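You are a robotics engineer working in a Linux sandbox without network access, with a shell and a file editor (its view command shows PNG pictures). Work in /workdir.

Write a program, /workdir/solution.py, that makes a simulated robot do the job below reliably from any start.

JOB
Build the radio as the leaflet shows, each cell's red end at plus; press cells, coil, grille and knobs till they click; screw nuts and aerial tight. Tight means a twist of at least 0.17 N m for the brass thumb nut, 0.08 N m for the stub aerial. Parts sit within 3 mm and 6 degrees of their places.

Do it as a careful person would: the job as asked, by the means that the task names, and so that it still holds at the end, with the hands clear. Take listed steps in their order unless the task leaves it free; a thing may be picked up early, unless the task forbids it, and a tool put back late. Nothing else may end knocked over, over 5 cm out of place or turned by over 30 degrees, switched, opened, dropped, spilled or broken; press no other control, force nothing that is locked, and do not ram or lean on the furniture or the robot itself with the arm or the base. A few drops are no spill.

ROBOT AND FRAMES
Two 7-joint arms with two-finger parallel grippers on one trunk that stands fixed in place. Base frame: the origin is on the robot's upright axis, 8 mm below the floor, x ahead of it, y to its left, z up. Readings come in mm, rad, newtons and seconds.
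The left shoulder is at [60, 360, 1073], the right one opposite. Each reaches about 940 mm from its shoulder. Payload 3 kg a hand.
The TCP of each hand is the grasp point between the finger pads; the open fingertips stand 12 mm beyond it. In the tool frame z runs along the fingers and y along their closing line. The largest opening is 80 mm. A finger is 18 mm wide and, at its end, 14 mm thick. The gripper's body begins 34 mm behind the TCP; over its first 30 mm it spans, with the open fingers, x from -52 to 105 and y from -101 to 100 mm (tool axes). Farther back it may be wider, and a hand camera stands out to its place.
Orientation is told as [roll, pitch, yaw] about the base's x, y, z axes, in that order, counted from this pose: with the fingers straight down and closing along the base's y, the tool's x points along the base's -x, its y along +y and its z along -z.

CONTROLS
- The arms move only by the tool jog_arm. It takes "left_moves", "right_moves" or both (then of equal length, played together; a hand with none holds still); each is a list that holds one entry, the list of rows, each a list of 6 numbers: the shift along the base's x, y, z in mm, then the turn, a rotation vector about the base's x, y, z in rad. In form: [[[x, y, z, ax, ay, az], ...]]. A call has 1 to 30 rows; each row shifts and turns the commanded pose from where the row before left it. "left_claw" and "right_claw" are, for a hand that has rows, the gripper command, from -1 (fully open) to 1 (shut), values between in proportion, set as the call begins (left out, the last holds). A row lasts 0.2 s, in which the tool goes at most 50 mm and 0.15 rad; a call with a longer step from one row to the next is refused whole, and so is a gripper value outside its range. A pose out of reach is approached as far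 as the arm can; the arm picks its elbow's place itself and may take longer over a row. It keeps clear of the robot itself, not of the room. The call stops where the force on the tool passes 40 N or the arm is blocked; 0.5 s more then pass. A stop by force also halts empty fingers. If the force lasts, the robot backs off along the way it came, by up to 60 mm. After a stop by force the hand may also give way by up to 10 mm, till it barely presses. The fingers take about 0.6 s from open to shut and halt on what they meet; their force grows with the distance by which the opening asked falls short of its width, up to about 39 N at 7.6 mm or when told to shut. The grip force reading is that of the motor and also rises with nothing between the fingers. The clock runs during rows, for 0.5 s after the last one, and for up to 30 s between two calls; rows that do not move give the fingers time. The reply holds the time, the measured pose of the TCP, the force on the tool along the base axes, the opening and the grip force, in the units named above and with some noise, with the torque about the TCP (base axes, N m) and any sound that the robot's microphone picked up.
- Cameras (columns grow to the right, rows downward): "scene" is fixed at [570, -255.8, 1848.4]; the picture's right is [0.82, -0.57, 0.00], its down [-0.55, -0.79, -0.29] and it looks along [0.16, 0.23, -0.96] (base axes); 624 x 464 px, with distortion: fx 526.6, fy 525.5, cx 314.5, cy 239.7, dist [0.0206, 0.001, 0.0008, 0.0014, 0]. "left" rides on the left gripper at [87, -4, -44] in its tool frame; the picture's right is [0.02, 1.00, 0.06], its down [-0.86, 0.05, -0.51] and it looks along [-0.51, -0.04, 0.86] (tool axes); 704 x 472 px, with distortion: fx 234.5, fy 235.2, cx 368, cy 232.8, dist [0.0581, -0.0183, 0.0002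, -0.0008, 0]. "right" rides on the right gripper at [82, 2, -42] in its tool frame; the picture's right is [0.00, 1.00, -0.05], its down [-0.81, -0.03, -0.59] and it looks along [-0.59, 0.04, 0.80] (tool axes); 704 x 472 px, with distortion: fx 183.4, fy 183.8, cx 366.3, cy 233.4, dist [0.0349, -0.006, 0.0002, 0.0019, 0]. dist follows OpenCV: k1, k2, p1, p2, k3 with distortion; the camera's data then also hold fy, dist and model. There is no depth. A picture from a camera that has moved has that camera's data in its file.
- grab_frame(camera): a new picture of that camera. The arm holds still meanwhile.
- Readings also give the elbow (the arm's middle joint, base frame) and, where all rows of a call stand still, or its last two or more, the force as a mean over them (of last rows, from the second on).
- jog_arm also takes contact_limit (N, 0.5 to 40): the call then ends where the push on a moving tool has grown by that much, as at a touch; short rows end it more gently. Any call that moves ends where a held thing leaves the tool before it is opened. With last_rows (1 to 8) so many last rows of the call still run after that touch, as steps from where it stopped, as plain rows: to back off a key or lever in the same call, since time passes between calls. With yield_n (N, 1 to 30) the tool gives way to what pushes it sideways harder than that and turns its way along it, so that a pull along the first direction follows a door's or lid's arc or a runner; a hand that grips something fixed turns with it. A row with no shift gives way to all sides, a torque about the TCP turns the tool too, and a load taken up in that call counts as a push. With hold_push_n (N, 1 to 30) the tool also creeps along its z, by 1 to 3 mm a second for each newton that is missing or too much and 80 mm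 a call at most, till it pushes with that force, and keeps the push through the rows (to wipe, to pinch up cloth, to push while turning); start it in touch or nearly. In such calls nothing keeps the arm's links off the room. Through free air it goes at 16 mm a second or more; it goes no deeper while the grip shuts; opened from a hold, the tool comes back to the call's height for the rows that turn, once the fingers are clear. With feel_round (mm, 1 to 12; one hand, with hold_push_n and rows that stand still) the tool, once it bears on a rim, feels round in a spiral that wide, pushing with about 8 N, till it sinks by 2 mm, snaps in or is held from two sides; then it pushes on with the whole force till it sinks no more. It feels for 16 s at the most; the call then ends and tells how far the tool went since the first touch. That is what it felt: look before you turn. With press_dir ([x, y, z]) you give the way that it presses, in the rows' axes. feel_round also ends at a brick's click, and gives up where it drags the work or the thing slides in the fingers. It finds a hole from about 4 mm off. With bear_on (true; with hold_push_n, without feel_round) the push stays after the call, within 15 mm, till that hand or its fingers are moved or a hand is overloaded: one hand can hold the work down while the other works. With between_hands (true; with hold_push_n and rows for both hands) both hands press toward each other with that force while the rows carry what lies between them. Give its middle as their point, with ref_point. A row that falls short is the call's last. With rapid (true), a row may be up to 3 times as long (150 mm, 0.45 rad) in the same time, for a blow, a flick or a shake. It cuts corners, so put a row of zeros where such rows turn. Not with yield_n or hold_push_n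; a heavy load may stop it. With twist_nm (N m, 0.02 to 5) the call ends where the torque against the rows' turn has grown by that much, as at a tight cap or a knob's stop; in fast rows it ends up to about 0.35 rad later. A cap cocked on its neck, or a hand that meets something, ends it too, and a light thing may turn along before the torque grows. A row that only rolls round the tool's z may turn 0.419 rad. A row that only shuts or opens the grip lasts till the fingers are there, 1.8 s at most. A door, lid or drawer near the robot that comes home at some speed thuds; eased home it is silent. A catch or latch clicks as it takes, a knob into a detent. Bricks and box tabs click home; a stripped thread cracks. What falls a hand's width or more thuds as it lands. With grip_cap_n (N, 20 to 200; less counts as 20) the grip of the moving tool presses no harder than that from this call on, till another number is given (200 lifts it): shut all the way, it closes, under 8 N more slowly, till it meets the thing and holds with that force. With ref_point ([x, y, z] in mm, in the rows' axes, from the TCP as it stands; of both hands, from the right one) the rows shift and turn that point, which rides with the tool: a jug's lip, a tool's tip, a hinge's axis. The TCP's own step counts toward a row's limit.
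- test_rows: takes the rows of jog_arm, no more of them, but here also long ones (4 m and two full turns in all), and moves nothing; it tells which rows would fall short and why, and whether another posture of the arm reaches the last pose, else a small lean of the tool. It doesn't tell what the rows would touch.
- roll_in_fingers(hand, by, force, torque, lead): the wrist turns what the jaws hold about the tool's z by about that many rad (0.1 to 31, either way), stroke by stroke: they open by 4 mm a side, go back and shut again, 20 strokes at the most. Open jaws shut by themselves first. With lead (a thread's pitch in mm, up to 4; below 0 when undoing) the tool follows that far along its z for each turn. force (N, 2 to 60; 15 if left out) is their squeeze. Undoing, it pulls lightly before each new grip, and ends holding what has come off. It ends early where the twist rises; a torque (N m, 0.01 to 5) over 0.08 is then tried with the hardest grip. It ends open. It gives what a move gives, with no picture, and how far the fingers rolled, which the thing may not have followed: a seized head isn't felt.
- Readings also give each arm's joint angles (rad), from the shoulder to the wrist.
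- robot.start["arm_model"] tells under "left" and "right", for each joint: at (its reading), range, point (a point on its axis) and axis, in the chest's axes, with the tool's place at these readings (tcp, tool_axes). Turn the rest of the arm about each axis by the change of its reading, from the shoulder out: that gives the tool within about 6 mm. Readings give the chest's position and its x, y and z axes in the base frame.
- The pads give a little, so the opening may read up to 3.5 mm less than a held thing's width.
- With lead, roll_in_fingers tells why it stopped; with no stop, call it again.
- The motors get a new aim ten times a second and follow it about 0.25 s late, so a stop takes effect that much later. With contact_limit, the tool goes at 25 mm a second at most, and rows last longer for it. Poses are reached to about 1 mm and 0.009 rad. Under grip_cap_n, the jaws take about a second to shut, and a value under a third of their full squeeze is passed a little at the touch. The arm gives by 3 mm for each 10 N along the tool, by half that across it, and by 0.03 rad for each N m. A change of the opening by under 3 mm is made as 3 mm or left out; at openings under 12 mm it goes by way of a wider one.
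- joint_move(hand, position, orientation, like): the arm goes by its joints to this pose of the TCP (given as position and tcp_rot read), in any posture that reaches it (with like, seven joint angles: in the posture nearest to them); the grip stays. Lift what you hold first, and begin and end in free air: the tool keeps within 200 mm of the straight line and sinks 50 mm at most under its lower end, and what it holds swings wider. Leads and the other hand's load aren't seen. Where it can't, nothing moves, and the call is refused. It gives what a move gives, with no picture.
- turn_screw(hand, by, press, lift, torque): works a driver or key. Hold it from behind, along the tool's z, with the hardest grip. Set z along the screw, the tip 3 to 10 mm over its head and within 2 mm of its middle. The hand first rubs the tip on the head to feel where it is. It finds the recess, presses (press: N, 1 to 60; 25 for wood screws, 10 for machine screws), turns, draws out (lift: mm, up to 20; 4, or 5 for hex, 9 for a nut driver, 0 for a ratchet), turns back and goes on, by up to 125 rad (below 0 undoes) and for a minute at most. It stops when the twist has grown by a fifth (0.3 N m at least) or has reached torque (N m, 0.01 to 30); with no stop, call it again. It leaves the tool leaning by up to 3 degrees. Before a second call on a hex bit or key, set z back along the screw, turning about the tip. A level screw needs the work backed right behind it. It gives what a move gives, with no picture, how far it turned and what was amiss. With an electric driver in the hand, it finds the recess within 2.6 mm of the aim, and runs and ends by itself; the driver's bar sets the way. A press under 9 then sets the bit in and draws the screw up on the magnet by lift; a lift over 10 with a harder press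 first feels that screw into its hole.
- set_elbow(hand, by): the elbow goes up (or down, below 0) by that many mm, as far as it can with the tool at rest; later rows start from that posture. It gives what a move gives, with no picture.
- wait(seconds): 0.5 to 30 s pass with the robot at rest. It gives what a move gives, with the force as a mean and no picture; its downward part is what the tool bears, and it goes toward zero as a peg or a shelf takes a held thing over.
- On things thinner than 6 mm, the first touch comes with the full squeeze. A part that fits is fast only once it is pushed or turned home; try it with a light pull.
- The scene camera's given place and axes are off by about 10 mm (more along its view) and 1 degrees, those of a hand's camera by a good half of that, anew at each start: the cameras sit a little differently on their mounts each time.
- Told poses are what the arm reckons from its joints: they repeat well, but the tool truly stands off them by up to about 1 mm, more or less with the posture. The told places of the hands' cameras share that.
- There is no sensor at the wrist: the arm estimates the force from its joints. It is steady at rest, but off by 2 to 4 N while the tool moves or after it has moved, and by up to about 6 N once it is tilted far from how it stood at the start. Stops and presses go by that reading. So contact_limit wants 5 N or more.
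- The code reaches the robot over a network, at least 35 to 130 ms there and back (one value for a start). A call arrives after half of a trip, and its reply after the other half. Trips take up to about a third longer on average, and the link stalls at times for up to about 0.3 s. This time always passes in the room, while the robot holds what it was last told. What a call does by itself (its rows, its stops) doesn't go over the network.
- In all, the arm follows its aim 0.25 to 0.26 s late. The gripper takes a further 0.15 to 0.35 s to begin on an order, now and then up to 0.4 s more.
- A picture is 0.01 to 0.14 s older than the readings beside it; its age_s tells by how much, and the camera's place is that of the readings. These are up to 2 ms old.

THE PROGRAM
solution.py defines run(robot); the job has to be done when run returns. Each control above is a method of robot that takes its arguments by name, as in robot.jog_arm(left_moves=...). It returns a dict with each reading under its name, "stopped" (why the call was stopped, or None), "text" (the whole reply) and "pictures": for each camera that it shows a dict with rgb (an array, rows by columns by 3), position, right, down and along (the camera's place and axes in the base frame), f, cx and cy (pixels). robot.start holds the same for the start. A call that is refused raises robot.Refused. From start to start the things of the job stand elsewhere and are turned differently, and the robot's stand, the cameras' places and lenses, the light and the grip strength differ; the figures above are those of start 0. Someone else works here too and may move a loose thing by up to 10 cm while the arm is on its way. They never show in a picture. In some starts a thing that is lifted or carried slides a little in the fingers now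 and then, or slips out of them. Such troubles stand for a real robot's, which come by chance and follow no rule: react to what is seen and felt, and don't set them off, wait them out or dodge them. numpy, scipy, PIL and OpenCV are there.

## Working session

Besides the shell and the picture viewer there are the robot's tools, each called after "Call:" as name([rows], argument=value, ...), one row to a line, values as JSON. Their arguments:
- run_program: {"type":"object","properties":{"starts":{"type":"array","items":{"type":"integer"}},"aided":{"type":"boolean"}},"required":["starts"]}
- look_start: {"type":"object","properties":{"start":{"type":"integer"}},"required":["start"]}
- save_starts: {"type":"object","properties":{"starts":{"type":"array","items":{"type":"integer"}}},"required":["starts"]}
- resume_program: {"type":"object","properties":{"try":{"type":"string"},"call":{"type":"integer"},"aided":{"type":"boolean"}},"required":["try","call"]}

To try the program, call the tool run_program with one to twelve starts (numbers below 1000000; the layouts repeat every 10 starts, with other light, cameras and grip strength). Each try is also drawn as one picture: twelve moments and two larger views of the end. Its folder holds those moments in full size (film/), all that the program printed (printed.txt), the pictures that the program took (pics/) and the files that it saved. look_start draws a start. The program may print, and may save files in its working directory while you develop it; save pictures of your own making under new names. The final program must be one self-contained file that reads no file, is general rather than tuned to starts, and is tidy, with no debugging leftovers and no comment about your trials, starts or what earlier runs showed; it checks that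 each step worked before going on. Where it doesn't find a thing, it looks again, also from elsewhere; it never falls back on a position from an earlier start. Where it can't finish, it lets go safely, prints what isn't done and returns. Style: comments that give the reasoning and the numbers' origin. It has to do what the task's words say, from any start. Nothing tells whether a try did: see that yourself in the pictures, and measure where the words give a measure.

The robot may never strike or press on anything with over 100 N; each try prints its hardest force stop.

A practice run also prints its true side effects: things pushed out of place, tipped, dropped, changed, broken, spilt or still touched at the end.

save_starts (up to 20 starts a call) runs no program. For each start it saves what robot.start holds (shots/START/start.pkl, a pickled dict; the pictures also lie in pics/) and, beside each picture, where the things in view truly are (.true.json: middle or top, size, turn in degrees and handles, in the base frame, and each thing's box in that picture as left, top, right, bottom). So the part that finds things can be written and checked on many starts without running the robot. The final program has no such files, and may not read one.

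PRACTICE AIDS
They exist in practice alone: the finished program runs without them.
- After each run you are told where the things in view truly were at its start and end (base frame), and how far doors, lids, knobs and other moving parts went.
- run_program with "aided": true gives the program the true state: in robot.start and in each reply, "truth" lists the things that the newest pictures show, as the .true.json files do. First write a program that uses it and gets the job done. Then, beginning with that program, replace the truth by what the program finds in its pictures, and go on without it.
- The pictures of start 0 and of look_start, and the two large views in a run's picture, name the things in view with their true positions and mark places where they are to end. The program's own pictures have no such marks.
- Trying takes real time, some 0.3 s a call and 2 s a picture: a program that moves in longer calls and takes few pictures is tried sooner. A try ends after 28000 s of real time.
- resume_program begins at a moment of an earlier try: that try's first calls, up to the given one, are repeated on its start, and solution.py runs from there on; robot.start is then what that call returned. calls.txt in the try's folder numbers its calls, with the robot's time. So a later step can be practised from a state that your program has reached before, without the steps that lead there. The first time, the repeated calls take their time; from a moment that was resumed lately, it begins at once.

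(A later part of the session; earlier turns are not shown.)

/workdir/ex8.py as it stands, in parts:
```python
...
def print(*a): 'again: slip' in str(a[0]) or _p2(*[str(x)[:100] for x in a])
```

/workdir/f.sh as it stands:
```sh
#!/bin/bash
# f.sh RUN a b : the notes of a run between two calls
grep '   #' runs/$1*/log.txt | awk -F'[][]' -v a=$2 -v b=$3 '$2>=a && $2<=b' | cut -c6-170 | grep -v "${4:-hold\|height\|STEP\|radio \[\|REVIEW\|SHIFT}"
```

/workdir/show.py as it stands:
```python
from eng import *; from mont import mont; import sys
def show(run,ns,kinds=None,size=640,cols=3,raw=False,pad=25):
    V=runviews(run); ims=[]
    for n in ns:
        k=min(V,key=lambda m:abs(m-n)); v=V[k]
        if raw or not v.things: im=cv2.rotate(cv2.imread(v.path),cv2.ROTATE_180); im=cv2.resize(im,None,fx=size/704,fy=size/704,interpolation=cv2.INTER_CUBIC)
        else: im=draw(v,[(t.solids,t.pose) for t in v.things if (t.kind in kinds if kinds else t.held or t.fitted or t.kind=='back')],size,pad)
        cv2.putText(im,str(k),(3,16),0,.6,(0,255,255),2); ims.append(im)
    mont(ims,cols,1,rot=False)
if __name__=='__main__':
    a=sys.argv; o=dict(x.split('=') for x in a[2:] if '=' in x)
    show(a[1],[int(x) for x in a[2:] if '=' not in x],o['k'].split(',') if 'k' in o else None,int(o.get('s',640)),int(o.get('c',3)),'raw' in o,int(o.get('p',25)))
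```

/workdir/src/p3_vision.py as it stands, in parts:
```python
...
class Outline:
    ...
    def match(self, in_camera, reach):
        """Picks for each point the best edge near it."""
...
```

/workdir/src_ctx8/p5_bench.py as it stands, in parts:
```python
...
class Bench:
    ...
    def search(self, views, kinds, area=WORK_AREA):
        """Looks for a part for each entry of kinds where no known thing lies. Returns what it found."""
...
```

Call:
run_program(starts=[1400,1401,1402,1403,1404,1405,1406,1407,1408,1409])

```text
start 1400: the program ran to its end; ended at 3032 s after 1403 calls; force stops 0; side effects: radio nut on the floor; picture: runs/038_start1400/film.png
truly, at the start (base frame, mm): radio back shell middle [747.0, -40.0, 766.0], turned -104.0 degrees; red choke middle [652.0, -223.0, 751.0], turned 122.0 degrees; round radio speaker middle [793.0, 118.0, 752.0], turned -81.0 degrees; blue radio board middle [784.0, 282.0, 762.0], turned -101.0 degrees; green radio board middle [846.0, 207.0, 762.0], turned -83.0 degrees; radio front shell middle [901.0, -325.0, 759.0], turned -118.0 degrees; copper aerial coil middle [645.0, 253.0, 745.0], turned -68.0 degrees; purple laptop cell middle [600.0, 155.0, 746.0], turned -112.0 degrees; purple laptop cell middle [675.0, 170.0, 746.0], turned -102.0 degrees; brass thumb nut middle [629.0, -186.0, 745.0], turned -92.0 degrees; brass thumb nut middle [594.0, -290.0, 745.0], turned -104.0 degrees; black speaker grille middle [906.0, 108.0, 745.0], turned -114.0 degrees; red radio knob middle [736.0, 136.0, 746.0], turned -97.0 degrees; white radio knob middle [766.0, -273.0, 746.0], turned -51.0 degrees; stub aerial middle [658.0, -370.0, 772.0], turned -116.0 degrees
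truly, at the end (base frame, mm): radio back shell middle [649.0, -30.0, 766.0], turned -89.0 degrees; round radio speaker middle [648.0, 32.0, 764.0], turned -50.0 degrees; blue radio board middle [613.0, -42.0, 770.0], turned -89.0 degrees; green radio board middle [614.0, -108.0, 770.0], turned -89.0 degrees; radio front shell middle [649.0, -30.0, 775.0], turned -89.0 degrees; brass thumb nut middle [595.0, 71.0, 790.0], turned -100.0 degrees; black speaker grille middle [906.0, 108.0, 745.0], turned -114.0 degrees; red radio knob middle [736.0, 136.0, 746.0], turned -97.0 degrees; white radio knob middle [704.0, -256.0, 746.0], turned -5.0 degrees; stub aerial middle [658.0, -370.0, 772.0], turned -116.0 degrees; round silver motor middle [631.0, -574.0, 764.0], turned -84.0 degrees; teal block battery middle [730.0, -577.0, 761.0], turned -50.0 degrees; white phone charger middle [718.0, -659.0, 751.0], turned -158.0 degrees; green screwdriver middle [804.0, -490.0, 749.0], turned -9.0 degrees; porcelain lamp holder middle [801.0, 636.0, 752.0], turned -108.0 degrees; tall blue capacitor middle [834.0, -683.0, 758.0], turned -67.0 degrees
[80] DROP coil 1/10
[238] DROP choke 2/5
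[394] DROP blue board 7/16
[537] DROP nut 5/16
[589] Trying again: the left arm was stopped: stopped in row 5 (left hand): the held thing left the tool; 
[686] Trying again: the nut isn't to be seen.
[762] Trying again: the nut isn't to be seen.
[822] Trying again: the nut isn't to be seen.
[881] Trying again: the nut isn't to be seen.
[953] Trying again: the nut isn't to be seen.
[1013] Trying again: the nut isn't to be seen.
[1072] Trying again: the nut isn't to be seen.
[1145] Trying again: the nut isn't to be seen.
[1205] Trying again: the nut isn't to be seen.
[1267] Trying again: the nut isn't to be seen.
[1341] Trying again: the nut isn't to be seen.
[1401] Trying again: the nut isn't to be seen.
[1401] Given up: no attempt worked.
[1403] Not fitted: nut, grille, red knob, white knob, aerial

start 1401: the program ran to its end; ended at 2181 s after 1119 calls; force stops 0; side effects: none; picture: runs/038_start1401/film.png
truly, at the start (base frame, mm): radio back shell middle [792.0, 19.0, 761.0], turned -107.0 degrees; red choke middle [742.0, -219.0, 746.0], turned 34.0 degrees; round radio speaker middle [802.0, 250.0, 747.0], turned -89.0 degrees; blue radio board middle [743.0, 330.0, 757.0], turned -69.0 degrees; green radio board middle [843.0, 332.0, 757.0], turned -126.0 degrees; radio front shell middle [867.0, -260.0, 754.0], turned -79.0 degrees; copper aerial coil middle [596.0, -109.0, 740.0], turned 83.0 degrees; purple laptop cell middle [577.0, 107.0, 741.0], turned 110.0 degrees; purple laptop cell middle [669.0, 302.0, 741.0], turned -88.0 degrees; brass thumb nut middle [581.0, 284.0, 740.0], turned -76.0 degrees; brass thumb nut middle [672.0, -138.0, 740.0], turned -60.0 degrees; black speaker grille middle [889.0, 253.0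, 740.0], turned -84.0 degrees; red radio knob middle [648.0, 232.0, 741.0], turned -102.0 degrees; white radio knob middle [642.0, -248.0, 741.0], turned -76.0 degrees; stub aerial middle [663.0, -320.0, 767.0], turned -57.0 degrees; porcelain lamp holder middle [735.0, 548.0, 747.0], turned -123.0 degrees
truly, at the end (base frame, mm): radio back shell middle [710.0, 30.0, 761.0], turned -106.0 degrees; radio front shell middle [710.0, 31.0, 770.0], turned -107.0 degrees; brass thumb nut middle [689.0, 143.0, 785.0], turned -91.0 degrees; brass thumb nut middle [731.0, -82.0, 785.0], turned -69.0 degrees; black speaker grille middle [728.0, 90.0, 783.0], turned -86.0 degrees; red radio knob middle [673.0, 30.0, 787.0], turned 154.0 degrees; white radio knob middle [654.0, -34.0, 787.0], turned -63.0 degrees; stub aerial middle [787.0, 112.0, 814.0], turned 167.0 degrees; round silver motor middle [627.0, -551.0, 759.0], turned -121.0 degrees; porcelain lamp holder middle [738.0, 625.0, 747.0], turned -105.0 degrees; teal block battery middle [692.0, -462.0, 756.0], turned -116.0 degrees; porcelain lamp holder middle [735.0, 548.0, 747.0], turned -123.0 degrees; white phone charger middle [753.0, -547.0, 746.0], turned -55.0 degrees; tall blue capacitor middle [827.0, -592.0, 753.0], turned -94.0 degrees; black lamp collar middle [825.0, 694.0, 747.0], turned -87.0 degrees; blue marker middle [843.0, -500.0, 742.0], turned 6.0 degrees
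[137] DROP cell 9/13
[245] DROP choke 5/8
[353] DROP speaker 8/8
[427] DROP green board 6/18
[502] DROP blue board 3/13
[735] DROP grille 1/9
[813] DROP red knob 8/10
[866] Trying again: the left arm was stopped: out of reach.
[1003] DROP aerial 14/15
[1119] The radio is built.

start 1402: the program ran to its end; ended at 2308 s after 1250 calls; force stops 0; side effects: none; picture: runs/038_start1402/film.png
truly, at the start (base frame, mm): radio back shell middle [731.0, -1.0, 765.0], turned -84.0 degrees; red choke middle [693.0, -159.0, 750.0], turned -68.0 degrees; round radio speaker middle [779.0, 185.0, 751.0], turned -90.0 degrees; blue radio board middle [754.0, 301.0, 761.0], turned -78.0 degrees; green radio board middle [847.0, 336.0, 761.0], turned -76.0 degrees; radio front shell middle [840.0, -281.0, 758.0], turned -89.0 degrees; copper aerial coil middle [613.0, 127.0, 744.0], turned -76.0 degrees; purple laptop cell middle [587.0, 254.0, 745.0], turned -105.0 degrees; purple laptop cell middle [698.0, 273.0, 745.0], turned -75.0 degrees; brass thumb nut middle [593.0, -164.0, 744.0], turned -81.0 degrees; brass thumb nut middle [678.0, -230.0, 744.0], turned -106.0 degrees; black speaker grille middle [872.0, 194.0, 744.0], turned -72.0 degrees; red radio knob middle [713.0, -211.0, 745.0], turned -110.0 degrees; white radio knob middle [682.0, 156.0, 745.0], turned -61.0 degrees; stub aerial middle [597.0, -307.0, 771.0], turned -114.0 degrees; teal block battery middle [639.0, -470.0, 760.0], turned -58.0 degrees
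truly, at the end (base frame, mm): radio back shell middle [639.0, 0.0, 765.0], turned -89.0 degrees; green radio board middle [605.0, -78.0, 769.0], turned -89.0 degrees; radio front shell middle [640.0, 1.0, 774.0], turned -89.0 degrees; brass thumb nut middle [586.0, 102.0, 789.0], turned -56.0 degrees; brass thumb nut middle [693.0, -101.0, 789.0], turned 134.0 degrees; black speaker grille middle [639.0, 63.0, 786.0], turned -86.0 degrees; red radio knob middle [604.0, -12.0, 791.0], turned -102.0 degrees; white radio knob middle [605.0, -78.0, 791.0], turned -76.0 degrees; stub aerial middle [688.0, 102.0, 818.0], turned -80.0 degrees; round silver motor middle [671.0, -556.0, 763.0], turned -140.0 degrees; porcelain lamp holder middle [702.0, 597.0, 751.0], turned -76.0 degrees; teal block battery middle [639.0, -470.0, 760.0], turned -58.0 degrees; porcelain lamp holder middle [722.0, 689.0, 751.0], turned -33.0 degrees; white phone charger middle [760.0, -582.0, 750.0], turned -62.0 degrees; green screwdriver middle [806.0, -451.0, 748.0], turned 6.0 degrees; tall blue capacitor middle [833.0, -564.0, 757.0], turned -103.0 degrees
[96] DROP coil 3/6
[247] DROP cell 2/13
[327] DROP choke 4/4
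[432] DROP green board 7/20
[509] DROP blue board 6/15
[650] DROP front 11/15
[791] DROP nut 5/7
[936] Trying again: the right arm was stopped: stopped in row 3 (right hand): the held thing left the tool
[1119] DROP white knob 9/11
[1250] The radio is built.

start 1403: the program ran to its end; ended at 2887 s after 1528 calls; force stops 0; side effects: none; picture: runs/038_start1403/film.png
truly, at the start (base frame, mm): radio back shell middle [669.0, 46.0, 764.0], turned -90.0 degrees; red choke middle [729.0, -127.0, 749.0], turned 85.0 degrees; round radio speaker middle [776.0, 247.0, 750.0], turned -75.0 degrees; blue radio board middle [767.0, 340.0, 760.0], turned -93.0 degrees; green radio board middle [890.0, 302.0, 760.0], turned -67.0 degrees; radio front shell middle [846.0, -239.0, 757.0], turned -82.0 degrees; copper aerial coil middle [684.0, 348.0, 743.0], turned 101.0 degrees; purple laptop cell middle [556.0, 332.0, 744.0], turned -86.0 degrees; purple laptop cell middle [565.0, 135.0, 744.0], turned 80.0 degrees; brass thumb nut middle [810.0, -52.0, 743.0], turned -110.0 degrees; brass thumb nut middle [627.0, -225.0, 743.0], turned -41.0 degrees; black speaker grille middle [818.0, 184.0, 743.0], turned -64.0 degrees; red radio knob middle [634.0, -152.0, 744.0], turned -97.0 degrees; white radio knob middle [671.0, 250.0, 744.0], turned -95.0 degrees; stub aerial middle [632.0, -297.0, 770.0], turned -121.0 degrees
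truly, at the end (base frame, mm): radio back shell middle [670.0, 44.0, 764.0], turned -91.0 degrees; radio front shell middle [669.0, 43.0, 773.0], turned -91.0 degrees; brass thumb nut middle [721.0, -59.0, 788.0], turned 145.0 degrees; brass thumb nut middle [619.0, 146.0, 788.0], turned -10.0 degrees; black speaker grille middle [670.0, 105.0, 785.0], turned -61.0 degrees; red radio knob middle [634.0, 32.0, 790.0], turned 19.0 degrees; white radio knob middle [633.0, -35.0, 790.0], turned -146.0 degrees; stub aerial middle [720.0, 143.0, 817.0], turned -71.0 degrees; round silver motor middle [633.0, -593.0, 762.0], turned -147.0 degrees; teal block battery middle [681.0, -523.0, 759.0], turned -20.0 degrees; porcelain lamp holder middle [697.0, 588.0, 750.0], turned -142.0 degrees; porcelain lamp holder middle [711.0, 687.0, 750.0], turned -83.0 degrees; white phone charger middle [746.0, -537.0, 749.0], turned -71.0 degrees; black lamp collar middle [778.0, 656.0, 750.0], turned -138.0 degrees; tall blue capacitor middle [814.0, -576.0, 756.0], turned -64.0 degrees; white pocket tray middle [810.0, -761.0, 746.0], turned -87.0 degrees
[82] DROP coil 3/11
[179] DROP cell 2/15
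[312] DROP choke 1/5
[364] Trying again: the left arm was stopped: stopped in row 9 (left hand): the held thing left the tool; 
[541] DROP green board 14/16
[645] DROP blue board 3/15
[688] Trying again: the blue board isn't where it was.
[807] DROP nut 5/16
[920] DROP nut 4/5
[1086] DROP grille 5/8
[1190] DROP red knob 7/9
[1293] DROP white knob 5/13
[1433] DROP aerial 8/15
[1528] The radio is built.

start 1404: the program ran to its end; ended at 2501 s after 1285 calls; force stops 0; side effects: none; picture: runs/038_start1404/film.png
truly, at the start (base frame, mm): radio back shell middle [771.0, -98.0, 761.0], turned -83.0 degrees; red choke middle [617.0, -169.0, 747.0], turned 42.0 degrees; round radio speaker middle [807.0, 117.0, 748.0], turned -90.0 degrees; blue radio board middle [903.0, 231.0, 758.0], turned -74.0 degrees; green radio board middle [763.0, 229.0, 758.0], turned -123.0 degrees; radio front shell middle [853.0, -377.0, 755.0], turned -92.0 degrees; copper aerial coil middle [677.0, 230.0, 741.0], turned -114.0 degrees; purple laptop cell middle [696.0, 117.0, 742.0], turned 84.0 degrees; purple laptop cell middle [609.0, 154.0, 742.0], turned 88.0 degrees; brass thumb nut middle [613.0, -218.0, 741.0], turned -81.0 degrees; brass thumb nut middle [635.0, -278.0, 741.0], turned -86.0 degrees; black speaker grille middle [894.0, 141.0, 741.0], turned -99.0 degrees; red radio knob middle [735.0, 63.0, 742.0], turned -100.0 degrees; white radio knob middle [727.0, -332.0, 742.0], turned -104.0 degrees; stub aerial middle [613.0, -330.0, 768.0], turned -108.0 degrees
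truly, at the end (base frame, mm): radio back shell middle [677.0, -65.0, 761.0], turned -84.0 degrees; green radio board middle [650.0, -147.0, 766.0], turned -84.0 degrees; radio front shell middle [677.0, -66.0, 771.0], turned -84.0 degrees; brass thumb nut middle [740.0, -162.0, 785.0], turned -98.0 degrees; brass thumb nut middle [615.0, 31.0, 785.0], turned -63.0 degrees; black speaker grille middle [671.0, -4.0, 783.0], turned -81.0 degrees; red radio knob middle [643.0, -82.0, 788.0], turned -79.0 degrees; white radio knob middle [650.0, -147.0, 788.0], turned -66.0 degrees; stub aerial middle [716.0, 39.0, 815.0], turned -64.0 degrees; round silver motor middle [622.0, -616.0, 760.0], turned -149.0 degrees; teal block battery middle [665.0, -560.0, 757.0], turned -101.0 degrees; white phone charger middle [709.0, -637.0, 747.0], turned -79.0 degrees; porcelain lamp holder middle [762.0, 583.0, 748.0], turned -70.0 degrees; green screwdriver middle [814.0, -535.0, 745.0], turned 7.0 degrees; tall blue capacitor middle [814.0, -677.0, 754.0], turned -89.0 degrees; porcelain lamp holder middle [794.0, 454.0, 748.0], turned -52.0 degrees
[121] DROP coil 9/10
[269] DROP cell 11/15
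[334] Trying again: the cell isn't where it was.
[429] Trying again: the speaker isn't where it was.
[475] DROP speaker 1/6
[593] DROP green board 8/17
[904] DROP grille 2/11
[1024] DROP red knob 7/12
[1132] DROP white knob 4/9
[1285] The radio is built.

start 1405: the program ran to its end; ended at 1624 s after 779 calls; force stops 1, the hardest at 40 N; side effects: none; picture: runs/038_start1405/film.png
truly, at the start (base frame, mm): radio back shell middle [729.0, -69.0, 753.0], turned -87.0 degrees; red choke middle [726.0, -253.0, 739.0], turned 141.0 degrees; round radio speaker middle [869.0, 49.0, 740.0], turned -84.0 degrees; blue radio board middle [758.0, 221.0, 750.0], turned -44.0 degrees; green radio board middle [841.0, 244.0, 750.0], turned -95.0 degrees; radio front shell middle [922.0, -328.0, 747.0], turned -80.0 degrees; copper aerial coil middle [607.0, -324.0, 733.0], turned 15.0 degrees; purple laptop cell middle [604.0, 183.0, 734.0], turned -126.0 degrees; purple laptop cell middle [670.0, 213.0, 734.0], turned -83.0 degrees; brass thumb nut middle [587.0, -151.0, 733.0], turned -96.0 degrees; brass thumb nut middle [636.0, 87.0, 733.0], turned -105.0 degrees; black speaker grille middle [890.0, 155.0, 733.0], turned -93.0 degrees; red radio knob middle [742.0, 89.0, 734.0], turned -52.0 degrees; white radio knob middle [643.0, -219.0, 734.0], turned -110.0 degrees; stub aerial middle [739.0, -405.0, 760.0], turned -95.0 degrees; teal block battery middle [697.0, -521.0, 749.0], turned -53.0 degrees
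truly, at the end (base frame, mm): radio back shell middle [643.0, 139.0, 770.0], turned 1.0 degrees; red choke middle [726.0, -253.0, 739.0], turned 142.0 degrees; round radio speaker middle [869.0, 49.0, 740.0], turned -84.0 degrees; blue radio board middle [758.0, 221.0, 750.0], turned -44.0 degrees; green radio board middle [841.0, 244.0, 750.0], turned -95.0 degrees; radio front shell middle [922.0, -328.0, 747.0], turned -80.0 degrees; copper aerial coil middle [585.0, 187.0, 753.0], turned -173.0 degrees; purple laptop cell middle [663.0, 181.0, 759.0], turned 1.0 degrees; purple laptop cell middle [597.0, 158.0, 757.0], turned -24.0 degrees; brass thumb nut middle [587.0, -151.0, 733.0], turned -96.0 degrees; black speaker grille middle [890.0, 155.0, 733.0], turned -93.0 degrees; white radio knob middle [644.0, -219.0, 734.0], turned -110.0 degrees; stub aerial middle [739.0, -405.0, 760.0], turned -95.0 degrees; round silver motor middle [626.0, -679.0, 752.0], turned -82.0 degrees; teal block battery middle [697.0, -521.0, 749.0], turned -53.0 degrees; porcelain lamp holder middle [755.0, 568.0, 740.0], turned -39.0 degrees
[79] DROP coil 4/15
[211] DROP cell 9/12
[263] Trying again: the radio isn't where it was.
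[291] Trying again: the cell isn't where it was.
[341] Trying again: the radio isn't where it was.
[391] Trying again: the radio isn't where it was.
[442] Trying again: the cell isn't where it was.
[574] Trying again: the radio isn't where it was.
[692] Trying again: the radio isn't where it was.
[715] Trying again: the radio isn't where it was.
[736] Trying again: the radio isn't where it was.
[756] Trying again: the radio isn't where it was.
[777] Trying again: the radio isn't where it was.
[777] Given up: no attempt worked.
[779] Not fitted: cell, choke, speaker, green board, blue board, front, nut, nut, grille, red knob, white

start 1406: the program ran to its end; ended at 1991 s after 966 calls; force stops 0; side effects: none; picture: runs/038_start1406/film.png
truly, at the start (base frame, mm): radio back shell middle [659.0, -7.0, 764.0], turned -76.0 degrees; red choke middle [529.0, -186.0, 749.0], turned -61.0 degrees; round radio speaker middle [752.0, 198.0, 750.0], turned -90.0 degrees; blue radio board middle [916.0, 136.0, 760.0], turned -99.0 degrees; green radio board middle [720.0, 321.0, 760.0], turned -79.0 degrees; radio front shell middle [770.0, -268.0, 757.0], turned -73.0 degrees; copper aerial coil middle [554.0, 246.0, 743.0], turned 76.0 degrees; purple laptop cell middle [670.0, 270.0, 744.0], turned 111.0 degrees; purple laptop cell middle [589.0, 180.0, 744.0], turned -97.0 degrees; brass thumb nut middle [573.0, -70.0, 743.0], turned -120.0 degrees; brass thumb nut middle [518.0, -239.0, 743.0], turned -70.0 degrees; black speaker grille middle [836.0, 70.0, 743.0], turned -90.0 degrees; red radio knob middle [526.0, 32.0, 744.0], turned -83.0 degrees; white radio knob middle [638.0, -213.0, 744.0], turned -119.0 degrees; stub aerial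 middle [644.0, -308.0, 770.0], turned -114.0 degrees; teal block battery middle [615.0, -504.0, 759.0], turned -56.0 degrees
truly, at the end (base frame, mm): radio back shell middle [658.0, -10.0, 764.0], turned -77.0 degrees; green radio board middle [641.0, -94.0, 768.0], turned -77.0 degrees; radio front shell middle [659.0, -11.0, 773.0], turned -77.0 degrees; brass thumb nut middle [732.0, -98.0, 788.0], turned -120.0 degrees; brass thumb nut middle [585.0, 78.0, 788.0], turned -56.0 degrees; black speaker grille middle [645.0, 50.0, 785.0], turned 10.0 degrees; red radio knob middle [626.0, -30.0, 790.0], turned -8.0 degrees; white radio knob middle [641.0, -94.0, 790.0], turned -71.0 degrees; stub aerial middle [685.0, 98.0, 817.0], turned -67.0 degrees; round silver motor middle [542.0, -571.0, 762.0], turned -148.0 degrees; white phone charger middle [651.0, -585.0, 749.0], turned -79.0 degrees; teal block battery middle [615.0, -504.0, 759.0], turned -56.0 degrees; tall blue capacitor middle [712.0, -623.0, 756.0], turned -70.0 degrees; porcelain lamp holder middle [730.0, 572.0, 750.0], turned -144.0 degrees; dark red scent bottle middle [772.0, -635.0, 769.0], turned -103.0 degrees; porcelain lamp holder middle [757.0, 672.0, 750.0], turned -153.0 degrees
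[179] DROP choke 1/8
[330] DROP blue board 1/11
[471] DROP nut 6/8
[595] DROP grille 3/8
[676] DROP red knob 3/7
[832] DROP white knob 2/6
[966] The radio is built.

start 1407: the program ran to its end; ended at 3178 s after 1578 calls; force stops 0; side effects: none; picture: runs/038_start1407/film.png
truly, at the start (base frame, mm): radio back shell middle [804.0, -55.0, 761.0], turned -82.0 degrees; red choke middle [656.0, -88.0, 746.0], turned -106.0 degrees; round radio speaker middle [742.0, 112.0, 747.0], turned -69.0 degrees; blue radio board middle [776.0, 261.0, 757.0], turned -68.0 degrees; green radio board middle [904.0, 241.0, 757.0], turned -80.0 degrees; radio front shell middle [874.0, -351.0, 754.0], turned -105.0 degrees; copper aerial coil middle [662.0, -188.0, 740.0], turned 177.0 degrees; purple laptop cell middle [616.0, 131.0, 741.0], turned -93.0 degrees; purple laptop cell middle [653.0, 232.0, 741.0], turned -22.0 degrees; brass thumb nut middle [636.0, -256.0, 740.0], turned -62.0 degrees; brass thumb nut middle [686.0, 126.0, 740.0], turned -105.0 degrees; black speaker grille middle [854.0, 126.0, 740.0], turned -102.0 degrees; red radio knob middle [761.0, -258.0, 741.0], turned -95.0 degrees; white radio knob middle [670.0, 44.0, 741.0], turned -91.0 degrees; stub aerial middle [710.0, -328.0, 767.0], turned -133.0 degrees; teal block battery middle [709.0, -549.0, 756.0], turned -121.0 degrees
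truly, at the end (base frame, mm): radio back shell middle [686.0, -102.0, 761.0], turned -75.0 degrees; radio front shell middle [686.0, -102.0, 770.0], turned -75.0 degrees; brass thumb nut middle [610.0, -16.0, 785.0], turned -56.0 degrees; brass thumb nut middle [762.0, -188.0, 785.0], turned -174.0 degrees; black speaker grille middle [671.0, -42.0, 782.0], turned -117.0 degrees; red radio knob middle [654.0, -122.0, 787.0], turned -96.0 degrees; white radio knob middle [671.0, -186.0, 787.0], turned -20.0 degrees; stub aerial middle [709.0, 7.0, 814.0], turned 70.0 degrees; round silver motor middle [678.0, -651.0, 759.0], turned -61.0 degrees; teal block battery middle [712.0, -555.0, 756.0], turned -122.0 degrees; porcelain lamp holder middle [739.0, 605.0, 747.0], turned -96.0 degrees; porcelain lamp holder middle [723.0, 529.0, 747.0], turned -137.0 degrees; white phone charger middle [833.0, -607.0, 746.0], turned -92.0 degrees; green screwdriver middle [889.0, -520.0, 744.0], turned 6.0 degrees; black lamp collar middle [883.0, 556.0, 747.0], turned -132.0 degrees; tall blue capacitor middle [903.0, -660.0, 753.0], turned -54.0 degrees
[75] Trying again: the coil isn't where it was.
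[180] DROP coil 7/17
[279] DROP cell 8/11
[403] DROP cell 1/11
[514] DROP choke 3/4
[575] DROP speaker 2/6
[702] DROP green board 13/15
[803] DROP blue board 4/17
[921] DROP front 3/13
[1081] DROP nut 5/8
[1339] DROP white knob 7/11
[1473] DROP aerial 3/15
[1578] The radio is built.

start 1408: the program ran to its end; ended at 2175 s after 1113 calls; force stops 0; side effects: none; picture: runs/038_start1408/film.png
truly, at the start (base frame, mm): radio back shell middle [708.0, 21.0, 755.0], turned -80.0 degrees; red choke middle [643.0, -170.0, 740.0], turned -92.0 degrees; round radio speaker middle [763.0, 207.0, 741.0], turned -92.0 degrees; blue radio board middle [880.0, 256.0, 751.0], turned -93.0 degrees; green radio board middle [816.0, 330.0, 751.0], turned -58.0 degrees; radio front shell middle [799.0, -242.0, 748.0], turned -84.0 degrees; copper aerial coil middle [577.0, -125.0, 734.0], turned -164.0 degrees; purple laptop cell middle [516.0, 265.0, 735.0], turned -85.0 degrees; purple laptop cell middle [641.0, 304.0, 735.0], turned -28.0 degrees; brass thumb nut middle [588.0, 163.0, 734.0], turned -69.0 degrees; brass thumb nut middle [566.0, -167.0, 734.0], turned -93.0 degrees; black speaker grille middle [837.0, 112.0, 734.0], turned -61.0 degrees; red radio knob middle [619.0, -253.0, 735.0], turned -101.0 degrees; white radio knob middle [629.0, 195.0, 735.0], turned -67.0 degrees; stub aerial middle [575.0, -283.0, 761.0], turned -117.0 degrees; green screwdriver middle [800.0, -446.0, 738.0], turned -6.0 degrees
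truly, at the end (base frame, mm): radio back shell middle [702.0, 15.0, 755.0], turned -80.0 degrees; radio front shell middle [702.0, 15.0, 764.0], turned -80.0 degrees; brass thumb nut middle [771.0, -76.0, 779.0], turned -175.0 degrees; brass thumb nut middle [632.0, 106.0, 779.0], turned -24.0 degrees; black speaker grille middle [691.0, 76.0, 776.0], turned -5.0 degrees; red radio knob middle [669.0, -3.0, 781.0], turned -90.0 degrees; white radio knob middle [681.0, -69.0, 781.0], turned -86.0 degrees; stub aerial middle [733.0, 122.0, 808.0], turned -89.0 degrees; round silver motor middle [585.0, -581.0, 753.0], turned -135.0 degrees; teal block battery middle [646.0, -559.0, 750.0], turned -70.0 degrees; porcelain lamp holder middle [643.0, 660.0, 741.0], turned -134.0 degrees; white phone charger middle [697.0, -531.0, 740.0], turned -69.0 degrees; porcelain lamp holder middle [721.0, 550.0, 741.0], turned -94.0 degrees; black lamp collar middle [737.0, 638.0, 741.0], turned -106.0 degrees; tall blue capacitor middle [805.0, -600.0, 747.0], turned -91.0 degrees; brown switch dome middle [815.0, 574.0, 739.0], turned -74.0 degrees
[80] DROP coil 12/12
[250] DROP choke 6/6
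[355] DROP speaker 2/7
[435] Trying again: the speaker isn't where it was.
[625] DROP nut 4/13
[722] DROP nut 9/13
[998] DROP aerial 9/16
[1113] The radio is built.

start 1409: the program ran to its end; ended at 2305 s after 1159 calls; force stops 0; side effects: none; picture: runs/038_start1409/film.png
truly, at the start (base frame, mm): radio back shell middle [725.0, 78.0, 765.0], turned -102.0 degrees; red choke middle [602.0, -75.0, 750.0], turned -79.0 degrees; round radio speaker middle [781.0, 242.0, 751.0], turned -101.0 degrees; blue radio board middle [929.0, 292.0, 761.0], turned 63.0 degrees; green radio board middle [844.0, 351.0, 761.0], turned 87.0 degrees; radio front shell middle [857.0, -258.0, 758.0], turned -109.0 degrees; copper aerial coil middle [605.0, 84.0, 744.0], turned -84.0 degrees; purple laptop cell middle [549.0, 342.0, 745.0], turned -91.0 degrees; purple laptop cell middle [653.0, 316.0, 745.0], turned -33.0 degrees; brass thumb nut middle [579.0, -147.0, 744.0], turned -91.0 degrees; brass thumb nut middle [666.0, -210.0, 744.0], turned -85.0 degrees; black speaker grille middle [862.0, 200.0, 744.0], turned -62.0 degrees; red radio knob middle [637.0, -178.0, 745.0], turned -79.0 degrees; white radio knob middle [705.0, 253.0, 745.0], turned -116.0 degrees; stub aerial middle [693.0, -268.0, 771.0], turned -51.0 degrees
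truly, at the end (base frame, mm): radio back shell middle [697.0, 59.0, 765.0], turned -101.0 degrees; radio front shell middle [698.0, 60.0, 774.0], turned -101.0 degrees; brass thumb nut middle [666.0, 169.0, 789.0], turned 48.0 degrees; brass thumb nut middle [729.0, -51.0, 789.0], turned -100.0 degrees; black speaker grille middle [709.0, 121.0, 786.0], turned -113.0 degrees; red radio knob middle [660.0, 55.0, 791.0], turned -61.0 degrees; white radio knob middle [647.0, -10.0, 791.0], turned -111.0 degrees; stub aerial middle [766.0, 148.0, 818.0], turned -84.0 degrees; round silver motor middle [642.0, -587.0, 763.0], turned -95.0 degrees; teal block battery middle [687.0, -515.0, 760.0], turned -125.0 degrees; white phone charger middle [740.0, -582.0, 750.0], turned -85.0 degrees; porcelain lamp holder middle [740.0, 640.0, 751.0], turned -45.0 degrees; porcelain lamp holder middle [736.0, 729.0, 751.0], turned -111.0 degrees; black lamp collar middle [807.0, 678.0, 751.0], turned -119.0 degrees; tall blue capacitor middle [883.0, -583.0, 757.0], turned -114.0 degrees; white pocket tray middle [828.0, -754.0, 747.0], turned -86.0 degrees
[125] DROP cell 5/16
[261] DROP speaker 5/6
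[408] DROP blue board 5/15
[502] DROP front 11/14
[634] DROP nut 9/14
[809] DROP grille 6/7
[887] Trying again: the grille lies the other way up.
[1069] DROP aerial 7/16
[1159] The radio is built.
```

```bash
cd /workdir
./f.sh 038_start1405 211 600 'hold\|height\|STEP\|REVIEW\|SHIFT\|refit'; echo; ./f.sh 038_start1400 537 600; awk '$1>=580 && $1<=592' runs/038_start1400/log.txt | cut -c1-200
```

```text
[211] !! DROP cell 9/12
[234] radio [-0.2, 0.5, -0.5] 0.72
[246] FIND cell [690.0, -37.0, 726.0] True 0.77 at [695.2, -27.0, 738.1] tilt 0.0
[246] take cell right [695.0, -27.0, 738.0] lean -0.0 -0.0 [16.2, -0.3, 10.0]
[263] !! Trying again: the radio isn't where it was.
[285] radio [0.0, 0.0, -0.1] 0.78
[285] take cell left [694.0, -27.0, 741.0] lean 0.0 0.01 [5.3, 7.0, 10.0]
[291] !! Trying again: the cell isn't where it was.
[311] radio [0.0, 0.0, 0.6] 0.75
[323] FIND cell [694.0, -27.0, 726.0] True 0.74 at [689.1, -20.3, 738.0] tilt 0.0
[323] take cell left [689.0, -20.0, 738.0] lean -0.0 -0.0 [15.0, 1.2, 7.0]
[341] !! Trying again: the radio isn't where it was.
[362] radio [0.0, 0.2, -0.4] 0.68
[374] FIND cell [689.0, -20.0, 726.0] True 0.83 at [736.5, -44.6, 746.0] tilt 0.0
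[374] take cell right [736.0, -45.0, 746.0] lean -0.0 0.0 [0.0, 0.0, 10.0]
[391] !! Trying again: the radio isn't where it was.
[413] radio [0.4, -0.6, 0.2] 0.75
[413] take cell right [737.0, -44.0, 746.0] lean -0.41 -0.4 [0.1, 0.0, 10.0]
[428] radio [1.9, -0.8, -0.8] 0.35
[428] took 17.3 16.5
[436] shifted to [662.0, 168.0, 734.0]
[436] take cell left [662.0, 168.0, 734.0] lean -0.0 -0.0 [0.0, 0.0, 5.5]
[442] !! Trying again: the cell isn't where it was.
[462] radio [-0.2, -1.8, 1.2] 0.45
[475] FIND cell [662.0, 168.0, 726.0] True 0.53 at [663.2, 164.5, 762.7] tilt 0.05
[488] FIND nut [636.0, 87.0, 726.0] False 0.07 at [542.1, 47.1, 741.3] tilt 0.76
[503] FIND nut [550.0, -20.0, 726.0] False 0.23 at [515.1, -39.0, 736.2] tilt 1.41
[518] FIND nut [550.0, 240.0, 726.0] False 0.16 at [501.2, 263.3, 731.5] tilt 0.26
[531] FIND red knob [742.0, 89.0, 726.0] False 0.06 at [688.2, 163.8, 749.4] tilt 0.08
[544] FIND red knob [620.0, 130.0, 726.0] False 0.14 at [637.2, 122.6, 752.7] tilt 1.1
[557] FIND red knob [690.0, 115.0, 726.0] False 0.17 at [629.0, 129.3, 755.2] tilt 1.22
[557] take cell left [663.0, 164.0, 763.0] lean -0.15 -0.2 [0.1, 0.0, 3.0]
[574] !! Trying again: the radio isn't where it was.
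[594] radio [3.1, 5.5, 0.3] 0.41

[537] !! DROP nut 5/16
[573] FIND nut [595.0, -166.0, 739.0] True 0.79 at [596.7, -175.6, 749.2] tilt 1.55
[573] take nut left [597.0, -176.0, 749.0] lean -0.05 -1.6 [-7.0, 0.0, 8.1]
[580] refit nut [-0.2, -0.6, 0.4] 0.69 at [596.5, -176.2, 749.6] tilt 1.56
[583] refit nut [0.0, -0.1, 0.1] 0.78 at [596.5, -176.2, 749.7] tilt 1.56
[587] took 25 22.3
[589] !! Trying again: the left arm was stopped: stopped in row 5 (left hand): the held thing left the tool; 
580 grab left   -> 
581 jog_ left 3r [-0.0, -0.55, -69.64, -0.01, -0.0, -0.02]  -> 901.4 j[1.0, 1.1, -0.4] [596.6, -168.0, 783.5] rpy [0.002, 0.037, -1.456] F [-1.0, 0.0, -0.3] op 55.1 g 0.1 
582 jog_ left 1r [0.0, 0.0, 0.0, 0.0, 0.0, 0.0]  -> 902.2 j[1.0, 1.1, -0.4] [596.6, -167.5, 783.0] rpy [0.002, 0.038, -1.454] F [-0.8, 0.3, -0.5] op 55.1 g 0.0 
583 grab left   -> 
584 jog_ left 1r [0.0, 0.0, 0.0, 0.0, 0.0, 0.0] {'left_claw': 0.07} -> 903.4 j[1.0, 1.1, -0.4] [596.6, -167.5, 783.1] rpy [0.002, 0.038, -1.454] F [-0.8, 0.2, -0.5] op 37.1 g 0.2 
585 jog_ left 1r [0.03, -0.04, 0.0, -0.01, -0.0, -0.0]  -> 904.2 j[1.0, 1.1, -0.4] [596.6, -167.5, 783.1] rpy [0.002, 0.038, -1.454] F [-0.8, 0.3, -0.5] op 37.1 g 0.1 
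586 jog_ left 7r [-0.02, -0.0, -25.7, 0.0, 0.0, -0.0] {'contact_limit': 7} -> 906.1 j[1.0, 1.1, -0.4] [596.3, -167.7, 756.8] rpy [0.0, 0.038, -1.454] F [0.2, 1.1, 1.7] op 37.1 g 0.1 
587 jog_ left 1r [0.0, 0.0, 0.0, 0.0, 0.0, 0.0] {'left_claw': 1.0} -> 907.3 j[1.0, 1.1, -0.4] [596.2, -167.5, 756.6] rpy [0.003, 0.03, -1.454] F [0.5, 0.8, 1.3] op 22.3 g 43.1 
588 jog_ left 3r [0.0, 0.0, 56.0, 0.0, 0.0, -0.0]  -> 909.0 j[1.0, 1.0, -0.4] [595.5, -167.4, 813.2] rpy [0.004, 0.029, -1.456] F [-0.1, -0.4, 0.1] op 22.3 g 42.3 
589 jog_ left 26r [-8.22, -121.18, -35.59, 0.55, -0.49, -1.68]  -> 910.4 j[1.0, 1.2, -0.4] [594.9, -189.1, 797.0] rpy [-0.002, 0.178, -1.754] F [-0.1, -1.3, 2.1] op 0.0 g 32.7 stopped in row 5 (left h
590 jog_ left 1r [0.0, 0.0, 0.0, 0.0, 0.0, 0.0] {'left_claw': 0.7} -> 911.6 j[1.0, 1.2, -0.4] [594.8, -189.0, 796.7] rpy [-0.002, 0.178, -1.754] F [0.6, -1.3, 1.5] op 11.9 g 0.1 heard: thud, thud, thu
591 jog_ left 4r [0.0, 0.0, 71.4, 0.0, -0.0, -0.0]  -> 912.9 j[1.0, 1.1, -0.4] [595.2, -189.3, 868.0] rpy [-0.002, 0.178, -1.754] F [0.1, 0.7, -0.5] op 11.9 g 0.0 
592 jog_ left 18r [-24.82, 404.56, 51.3, 0.04, 0.05, 2.25]  -> 917.3 j[1.1, 0.4, -0.9] [570.3, 215.2, 918.9] rpy [-0.002, 0.25, 0.497] F [1.2, -0.7, 0.4] op 11.9 g 0.1 
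```

```bash
cd /workdir && timeout 100 python3 show.py 038_start1405 255 261 333 339 383 428 raw=1 s=560 c=3; awk '$1>=256 && $1<=263 || $1>=334 && $1<=341' runs/038_start1405/log.txt | cut -c1-210 | sed 's/j\[[^]]*\]//; s/rpy \[[^]]*\]//'
```

```text
256 jog_ right 5r [-0.05, 0.01, -19.53, 0.0, 0.0, 0.0] {'contact_limit': 7} -> 466.6  [684.1, -36.5, 747.4]  F [0.1, 1.9, 2.8] op 42.7 g 0.1 
257 jog_ right 2r [-0.88, -0.59, 1.0, 0.0, -0.0, -0.0]  -> 467.6  [683.5, -37.1, 747.8]  F [0.1, 1.0, 1.5] op 42.7 g 0.0 
258 jog_ right 1r [0.0, 0.0, 0.0, 0.0, 0.0, 0.0] {'right_claw': 1.0} -> 473.2  [683.7, -37.5, 747.7]  F [2.4, 2.9, -1.5] op 28.4 g 39.6 
259 jog_ right 7r [0.0, 0.0, 25.0, 0.0, -0.0, 0.0]  -> 475.3  [683.6, -37.4, 771.2]  F [0.3, 1.0, -5.1] op 26.5 g 40.0 heard: pop
260 jog_ right 1r [0.0, 0.0, 0.0, 0.0, 0.0, 0.0]  -> 476.1  [683.6, -37.3, 771.1]  F [0.5, 1.0, -4.9] op 26.5 g 40.3 
261 grab right   -> 
262 jog_ right 8r [-1.48, -0.52, -21.46, -0.01, -0.0, -0.0] {'contact_limit': 10} -> 478.6  [681.8, -37.8, 750.3]  F [0.7, 1.4, -3.5] op 26.5 g 40.6 
263 jog_ right 1r [0.0, 0.0, 0.0, 0.0, 0.0, 0.0] {'right_claw': 0.04} -> 480.3  [682.0, -37.7, 750.6]  F [-0.2, 2.2, 1.9] op 38.3 g 0.2 
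334 jog_ left 6r [-0.19, -0.05, -22.19, -0.0, -0.0, -0.0] {'contact_limit': 7} -> 672.8  [684.7, -35.3, 744.9]  F [1.3, 0.0, -0.2] op 41.0 g 0.1 
335 jog_ left 2r [-0.9, 0.85, -0.36, -0.0, -0.0, 0.0]  -> 673.8  [683.9, -33.9, 744.7]  F [1.3, 0.0, 0.0] op 41.0 g 0.1 
336 jog_ left 1r [0.0, 0.0, 0.0, 0.0, 0.0, 0.0] {'left_claw': 1.0} -> 675.1  [684.1, -34.0, 743.5]  F [1.7, 0.4, -0.5] op 16.7 g 40.0 
337 jog_ left 7r [0.0, 0.0, 25.0, 0.0, 0.0, 0.0]  -> 677.1  [683.8, -34.1, 769.8]  F [1.2, 0.6, -1.3] op 16.7 g 40.0 
338 jog_ left 1r [0.0, 0.0, 0.0, 0.0, 0.0, 0.0]  -> 678.0  [683.7, -34.1, 769.4]  F [1.3, 0.6, -1.3] op 16.7 g 40.4 
339 grab left   -> 
340 jog_ left 9r [0.0, 0.0, -25.0, 0.0, 0.0, 0.0] {'contact_limit': 10} -> 680.7  [683.3, -34.1, 752.1]  F [1.3, -0.1, 0.8] op 16.7 g 40.2 stopped in row 9 (left han
341 jog_ left 1r [0.0, 0.0, 0.0, 0.0, 0.0, 0.0] {'left_claw': 0.48} -> 682.0  [683.3, -34.1, 752.1]  F [1.8, 0.2, 0.2] op 20.8 g 0.2 
```

View /workdir/v/a.png

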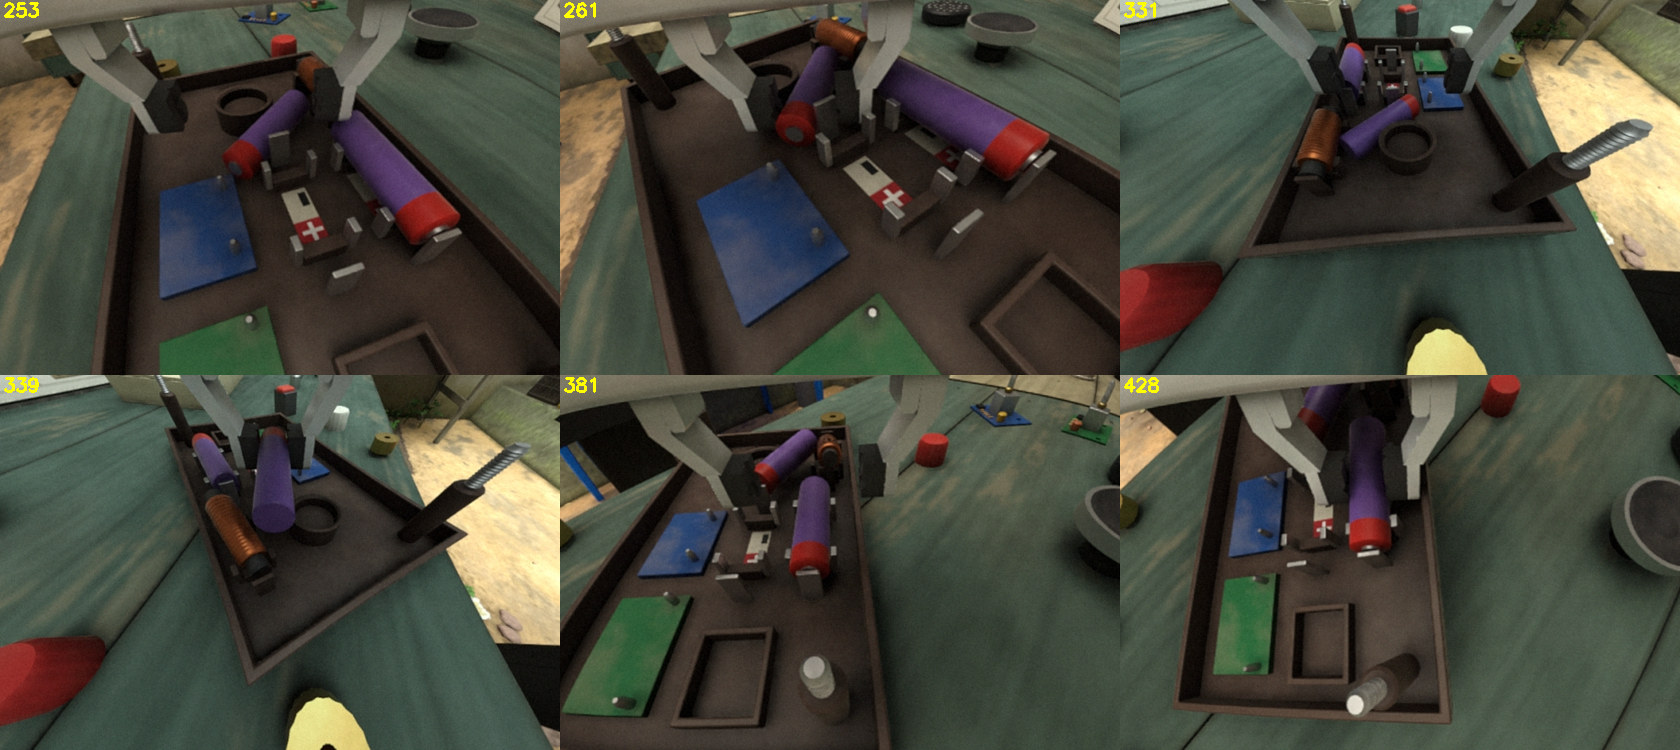

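```bash
cd /workdir
grep -oh 'heard: .*' runs/0[23]*/log.txt | cut -d'|' -f1 | sed 's/heard: //' | tr ',' '\n' | sed 's/^ *//; s/ *$//' | sort | uniq -c | sort -rn | head; grep -l 'heard:.*pop' runs/0[23]*/log.txt; cat > /tmp/c.py <<'E'
import glob,re,collections
T=collections.defaultdict(list)
for d in sorted(glob.glob('/workdir/runs/02[4-9]*')+glob.glob('/workdir/runs/03*')):
    L=open(d+'/log.txt').read().split('\n')
    for i,l in enumerate(L):
        m=re.match(r'\s+# \[(\d+)\] take (.*) (left|right) \[.*\] lean (\S+) (\S+) (\[.*\])',l)
        if m: tk=m; ti=i
        m=re.match(r'\s+# \[(\d+)\] took (\S+) (\S+)',l)
        if m:
            j=next(j for j in range(i+1,len(L)) if re.search(r'take |STEP|built|Given',L[j]) or j==len(L)-1)
            slip=any('left the tool' in x and '!!' in x for x in L[i:j])
            tum=any('tilt' in x for x in L[ti:i])
            T[tk[2].split()[-1],tum].append((round(float(m[2])-float(m[3]),1),slip,tk[6],d[-13:],m[1]))
    if d[-13:-10]>='037':
        for i,l in enumerate(L):
            if re.search(r'7r \[0.0, 0.0, 25.0',l):
                F=lambda x:eval(re.search(r' F (\[.*?\])',x)[1])[2]
                print(round(F(L[i+1])-F(L[i-1]),1),F(L[i+1]),L[i+3].split()[-1] if '#' in L[i+3] else 'FAIL',end=' | ')
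print()
import numpy as np
for k,v in sorted(T.items()):
    d=np.array([x[0] for x in v]); print(k,len(v),'deficit',np.percentile(d,[5,50,95]).round(1),'slips',[x[0] for x in v if x[1]], [(x[0],x[2]) for x in v if k[1] and 2<x[0]][:4])
E
python3 /tmp/c.py
```

```text
    347 snap
      7 thud
      1 pop
runs/038_start1405/log.txt
-8.6 -7.0 FAIL | -10.0 -9.5 FAIL | 0.5 0.8 0.87 | -1.1 -0.2 0.88 | -1.6 0.5 0.81 | -1.8 -0.3 0.89 | -0.5 -0.3 0.84 | -1.3 -0.2 0.89 | -0.7 -1.9 0.89 | -0.4 -1.2 0.93 | -0.2 -1.1 0.73 | -1.2 0.7 0.92 | -0.4 -2.8 0.91 | -2.5 -1.1 0.87 | -1.4 -1.7 0.83 | -0.9 0.3 0.91 | -3.4 -4.9 FAIL | -0.8 -1.3 FAIL | -4.9 -3.6 FAIL | -5.2 -3.8 0.35 | -6.7 -5.5 FAIL | -5.5 -4.4 FAIL | -1.8 -1.3 0.79 | -3.3 -1.7 0.85 | -1.9 -2.4 0.85 | -2.4 -3.0 0.72 | -0.3 -1.7 0.89 | -2.7 -4.2 0.87 | -2.6 -0.9 0.83 | -1.7 -2.9 0.8 | -1.7 0.0 0.96 | -2.9 -0.9 0.92 | -1.9 0.2 0.86 | -3.4 -0.7 0.89 | 0.0 0.9 0.92 | -3.4 -0.4 0.9 | 
('aerial', False) 79 deficit [0.2 0.6 0.9] slips [] []
('aerial', True) 11 deficit [0.2 0.6 2. ] slips [] []
('board', False) 160 deficit [0.1 0.8 1.1] slips [0.8] []
('board', True) 13 deficit [-0.2  0.7  1.3] slips [] []
('cell', False) 136 deficit [0.6 0.7 1. ] slips [0.7, 0.8] []
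('cell', True) 6 deficit [0.6 0.8 1.1] slips [] []
('choke', False) 74 deficit [-0.   0.3  0.6] slips [0.5, 0.3, 0.3] []
('choke', True) 14 deficit [0.  0.4 0.6] slips [0.2, 0.7, 0.0] []
('coil', False) 85 deficit [0.5 0.7 0.9] slips [0.6] []
('coil', True) 9 deficit [0.7 0.9 1.2] slips [] []
('front', False) 52 deficit [0.2 0.3 0.4] slips [] []
('front', True) 7 deficit [0.2 0.4 0.6] slips [] []
('grille', False) 90 deficit [1.3 1.7 2. ] slips [] []
('grille', True) 8 deficit [1.3 1.6 1.9] slips [] []
('knob', False) 127 deficit [0.8 1.2 2.3] slips [1.7, 1.2] []
('knob', True) 20 deficit [0.4 1.1 2. ] slips [] [(2.3, '[-10.0, 0.3, 13.5]')]
('nut', False) 112 deficit [0.8 1.1 2.5] slips [2.4, 1.8, 0.8, 0.9, 2.3] []
('nut', True) 12 deficit [1.  1.6 2.6] slips [2.7] [(2.6, '[-0.0, 0.1, 15.0]'), (2.7, '[-7.0, 0.0, 8.1]'), (2.1, '[7.0, -0.0, 7.4]'), (2.6, '[7.0, -0.2, 12.1]')]
('speaker', False) 66 deficit [0.7 1.2 1.6] slips [1.3, 1.2] []
('speaker', True) 13 deficit [-0.1  0.9  1.6] slips [] []
```

```bash
cd /workdir && cat > /tmp/c.py <<'E'
import glob,re,collections
T=collections.defaultdict(list)
for d in sorted(glob.glob('/workdir/runs/02[3-9]*')+glob.glob('/workdir/runs/03*')):
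    L=open(d+'/log.txt').read().split('\n'); ev=[]; n=0
    for i,l in enumerate(L):
        m=re.match(r'\s+# \[(\d+)\] take (.*) (left|right) ',l)
        if m: k=m[2].split()[-1]
        if ' took ' in l: n+=1
        m=re.match(r'\s+# \[(\d+)\] hold (\[.*?\])',l)
        if m and eval(m[2])[2]>1.8: T[k].append(round(eval(m[2])[2])); ev.append('%s%d'%(k[:2],T[k][-1]))
        if 'left the tool' in l and '!!' in l: ev.append('OUT-%s#%d'%(k,n))
    if ev and d[-13:-10] in('024','028','034','038'): print(d[-4:],*ev,end=' ; ')
print()
for k,v in T.items(): print(k,sorted(v))
E
python3 /tmp/c.py
```

```text
1100 OUT-speaker#5 bo2 fr5 gr3 ; 1103 OUT-nut#14 ; 1105 bo10 ; 1200 bo5 ; 1201 OUT-nut#10 ; 1203 OUT-coil#2 OUT-choke#7 bo29 bo24 ; 1204 OUT-knob#1 OUT-nut#15 ; 1205 OUT-choke#5 gr6 ; 1216 co2 ; 1219 OUT-cell#3 ce4 bo4 fr7 ; 1305 ch3 ; 1400 co4 OUT-nut#16 ; 1402 sp4 nu3 OUT-knob#26 ; 1403 OUT-choke#10 fr4 ; 1404 gr2 ; 
board [2, 4, 4, 4, 5, 6, 10, 24, 29]
grille [2, 2, 2, 2, 3, 6]
aerial [6, 13]
front [4, 5, 6, 7]
coil [2, 4, 7]
cell [4]
choke [3]
speaker [4]
nut [3]
```

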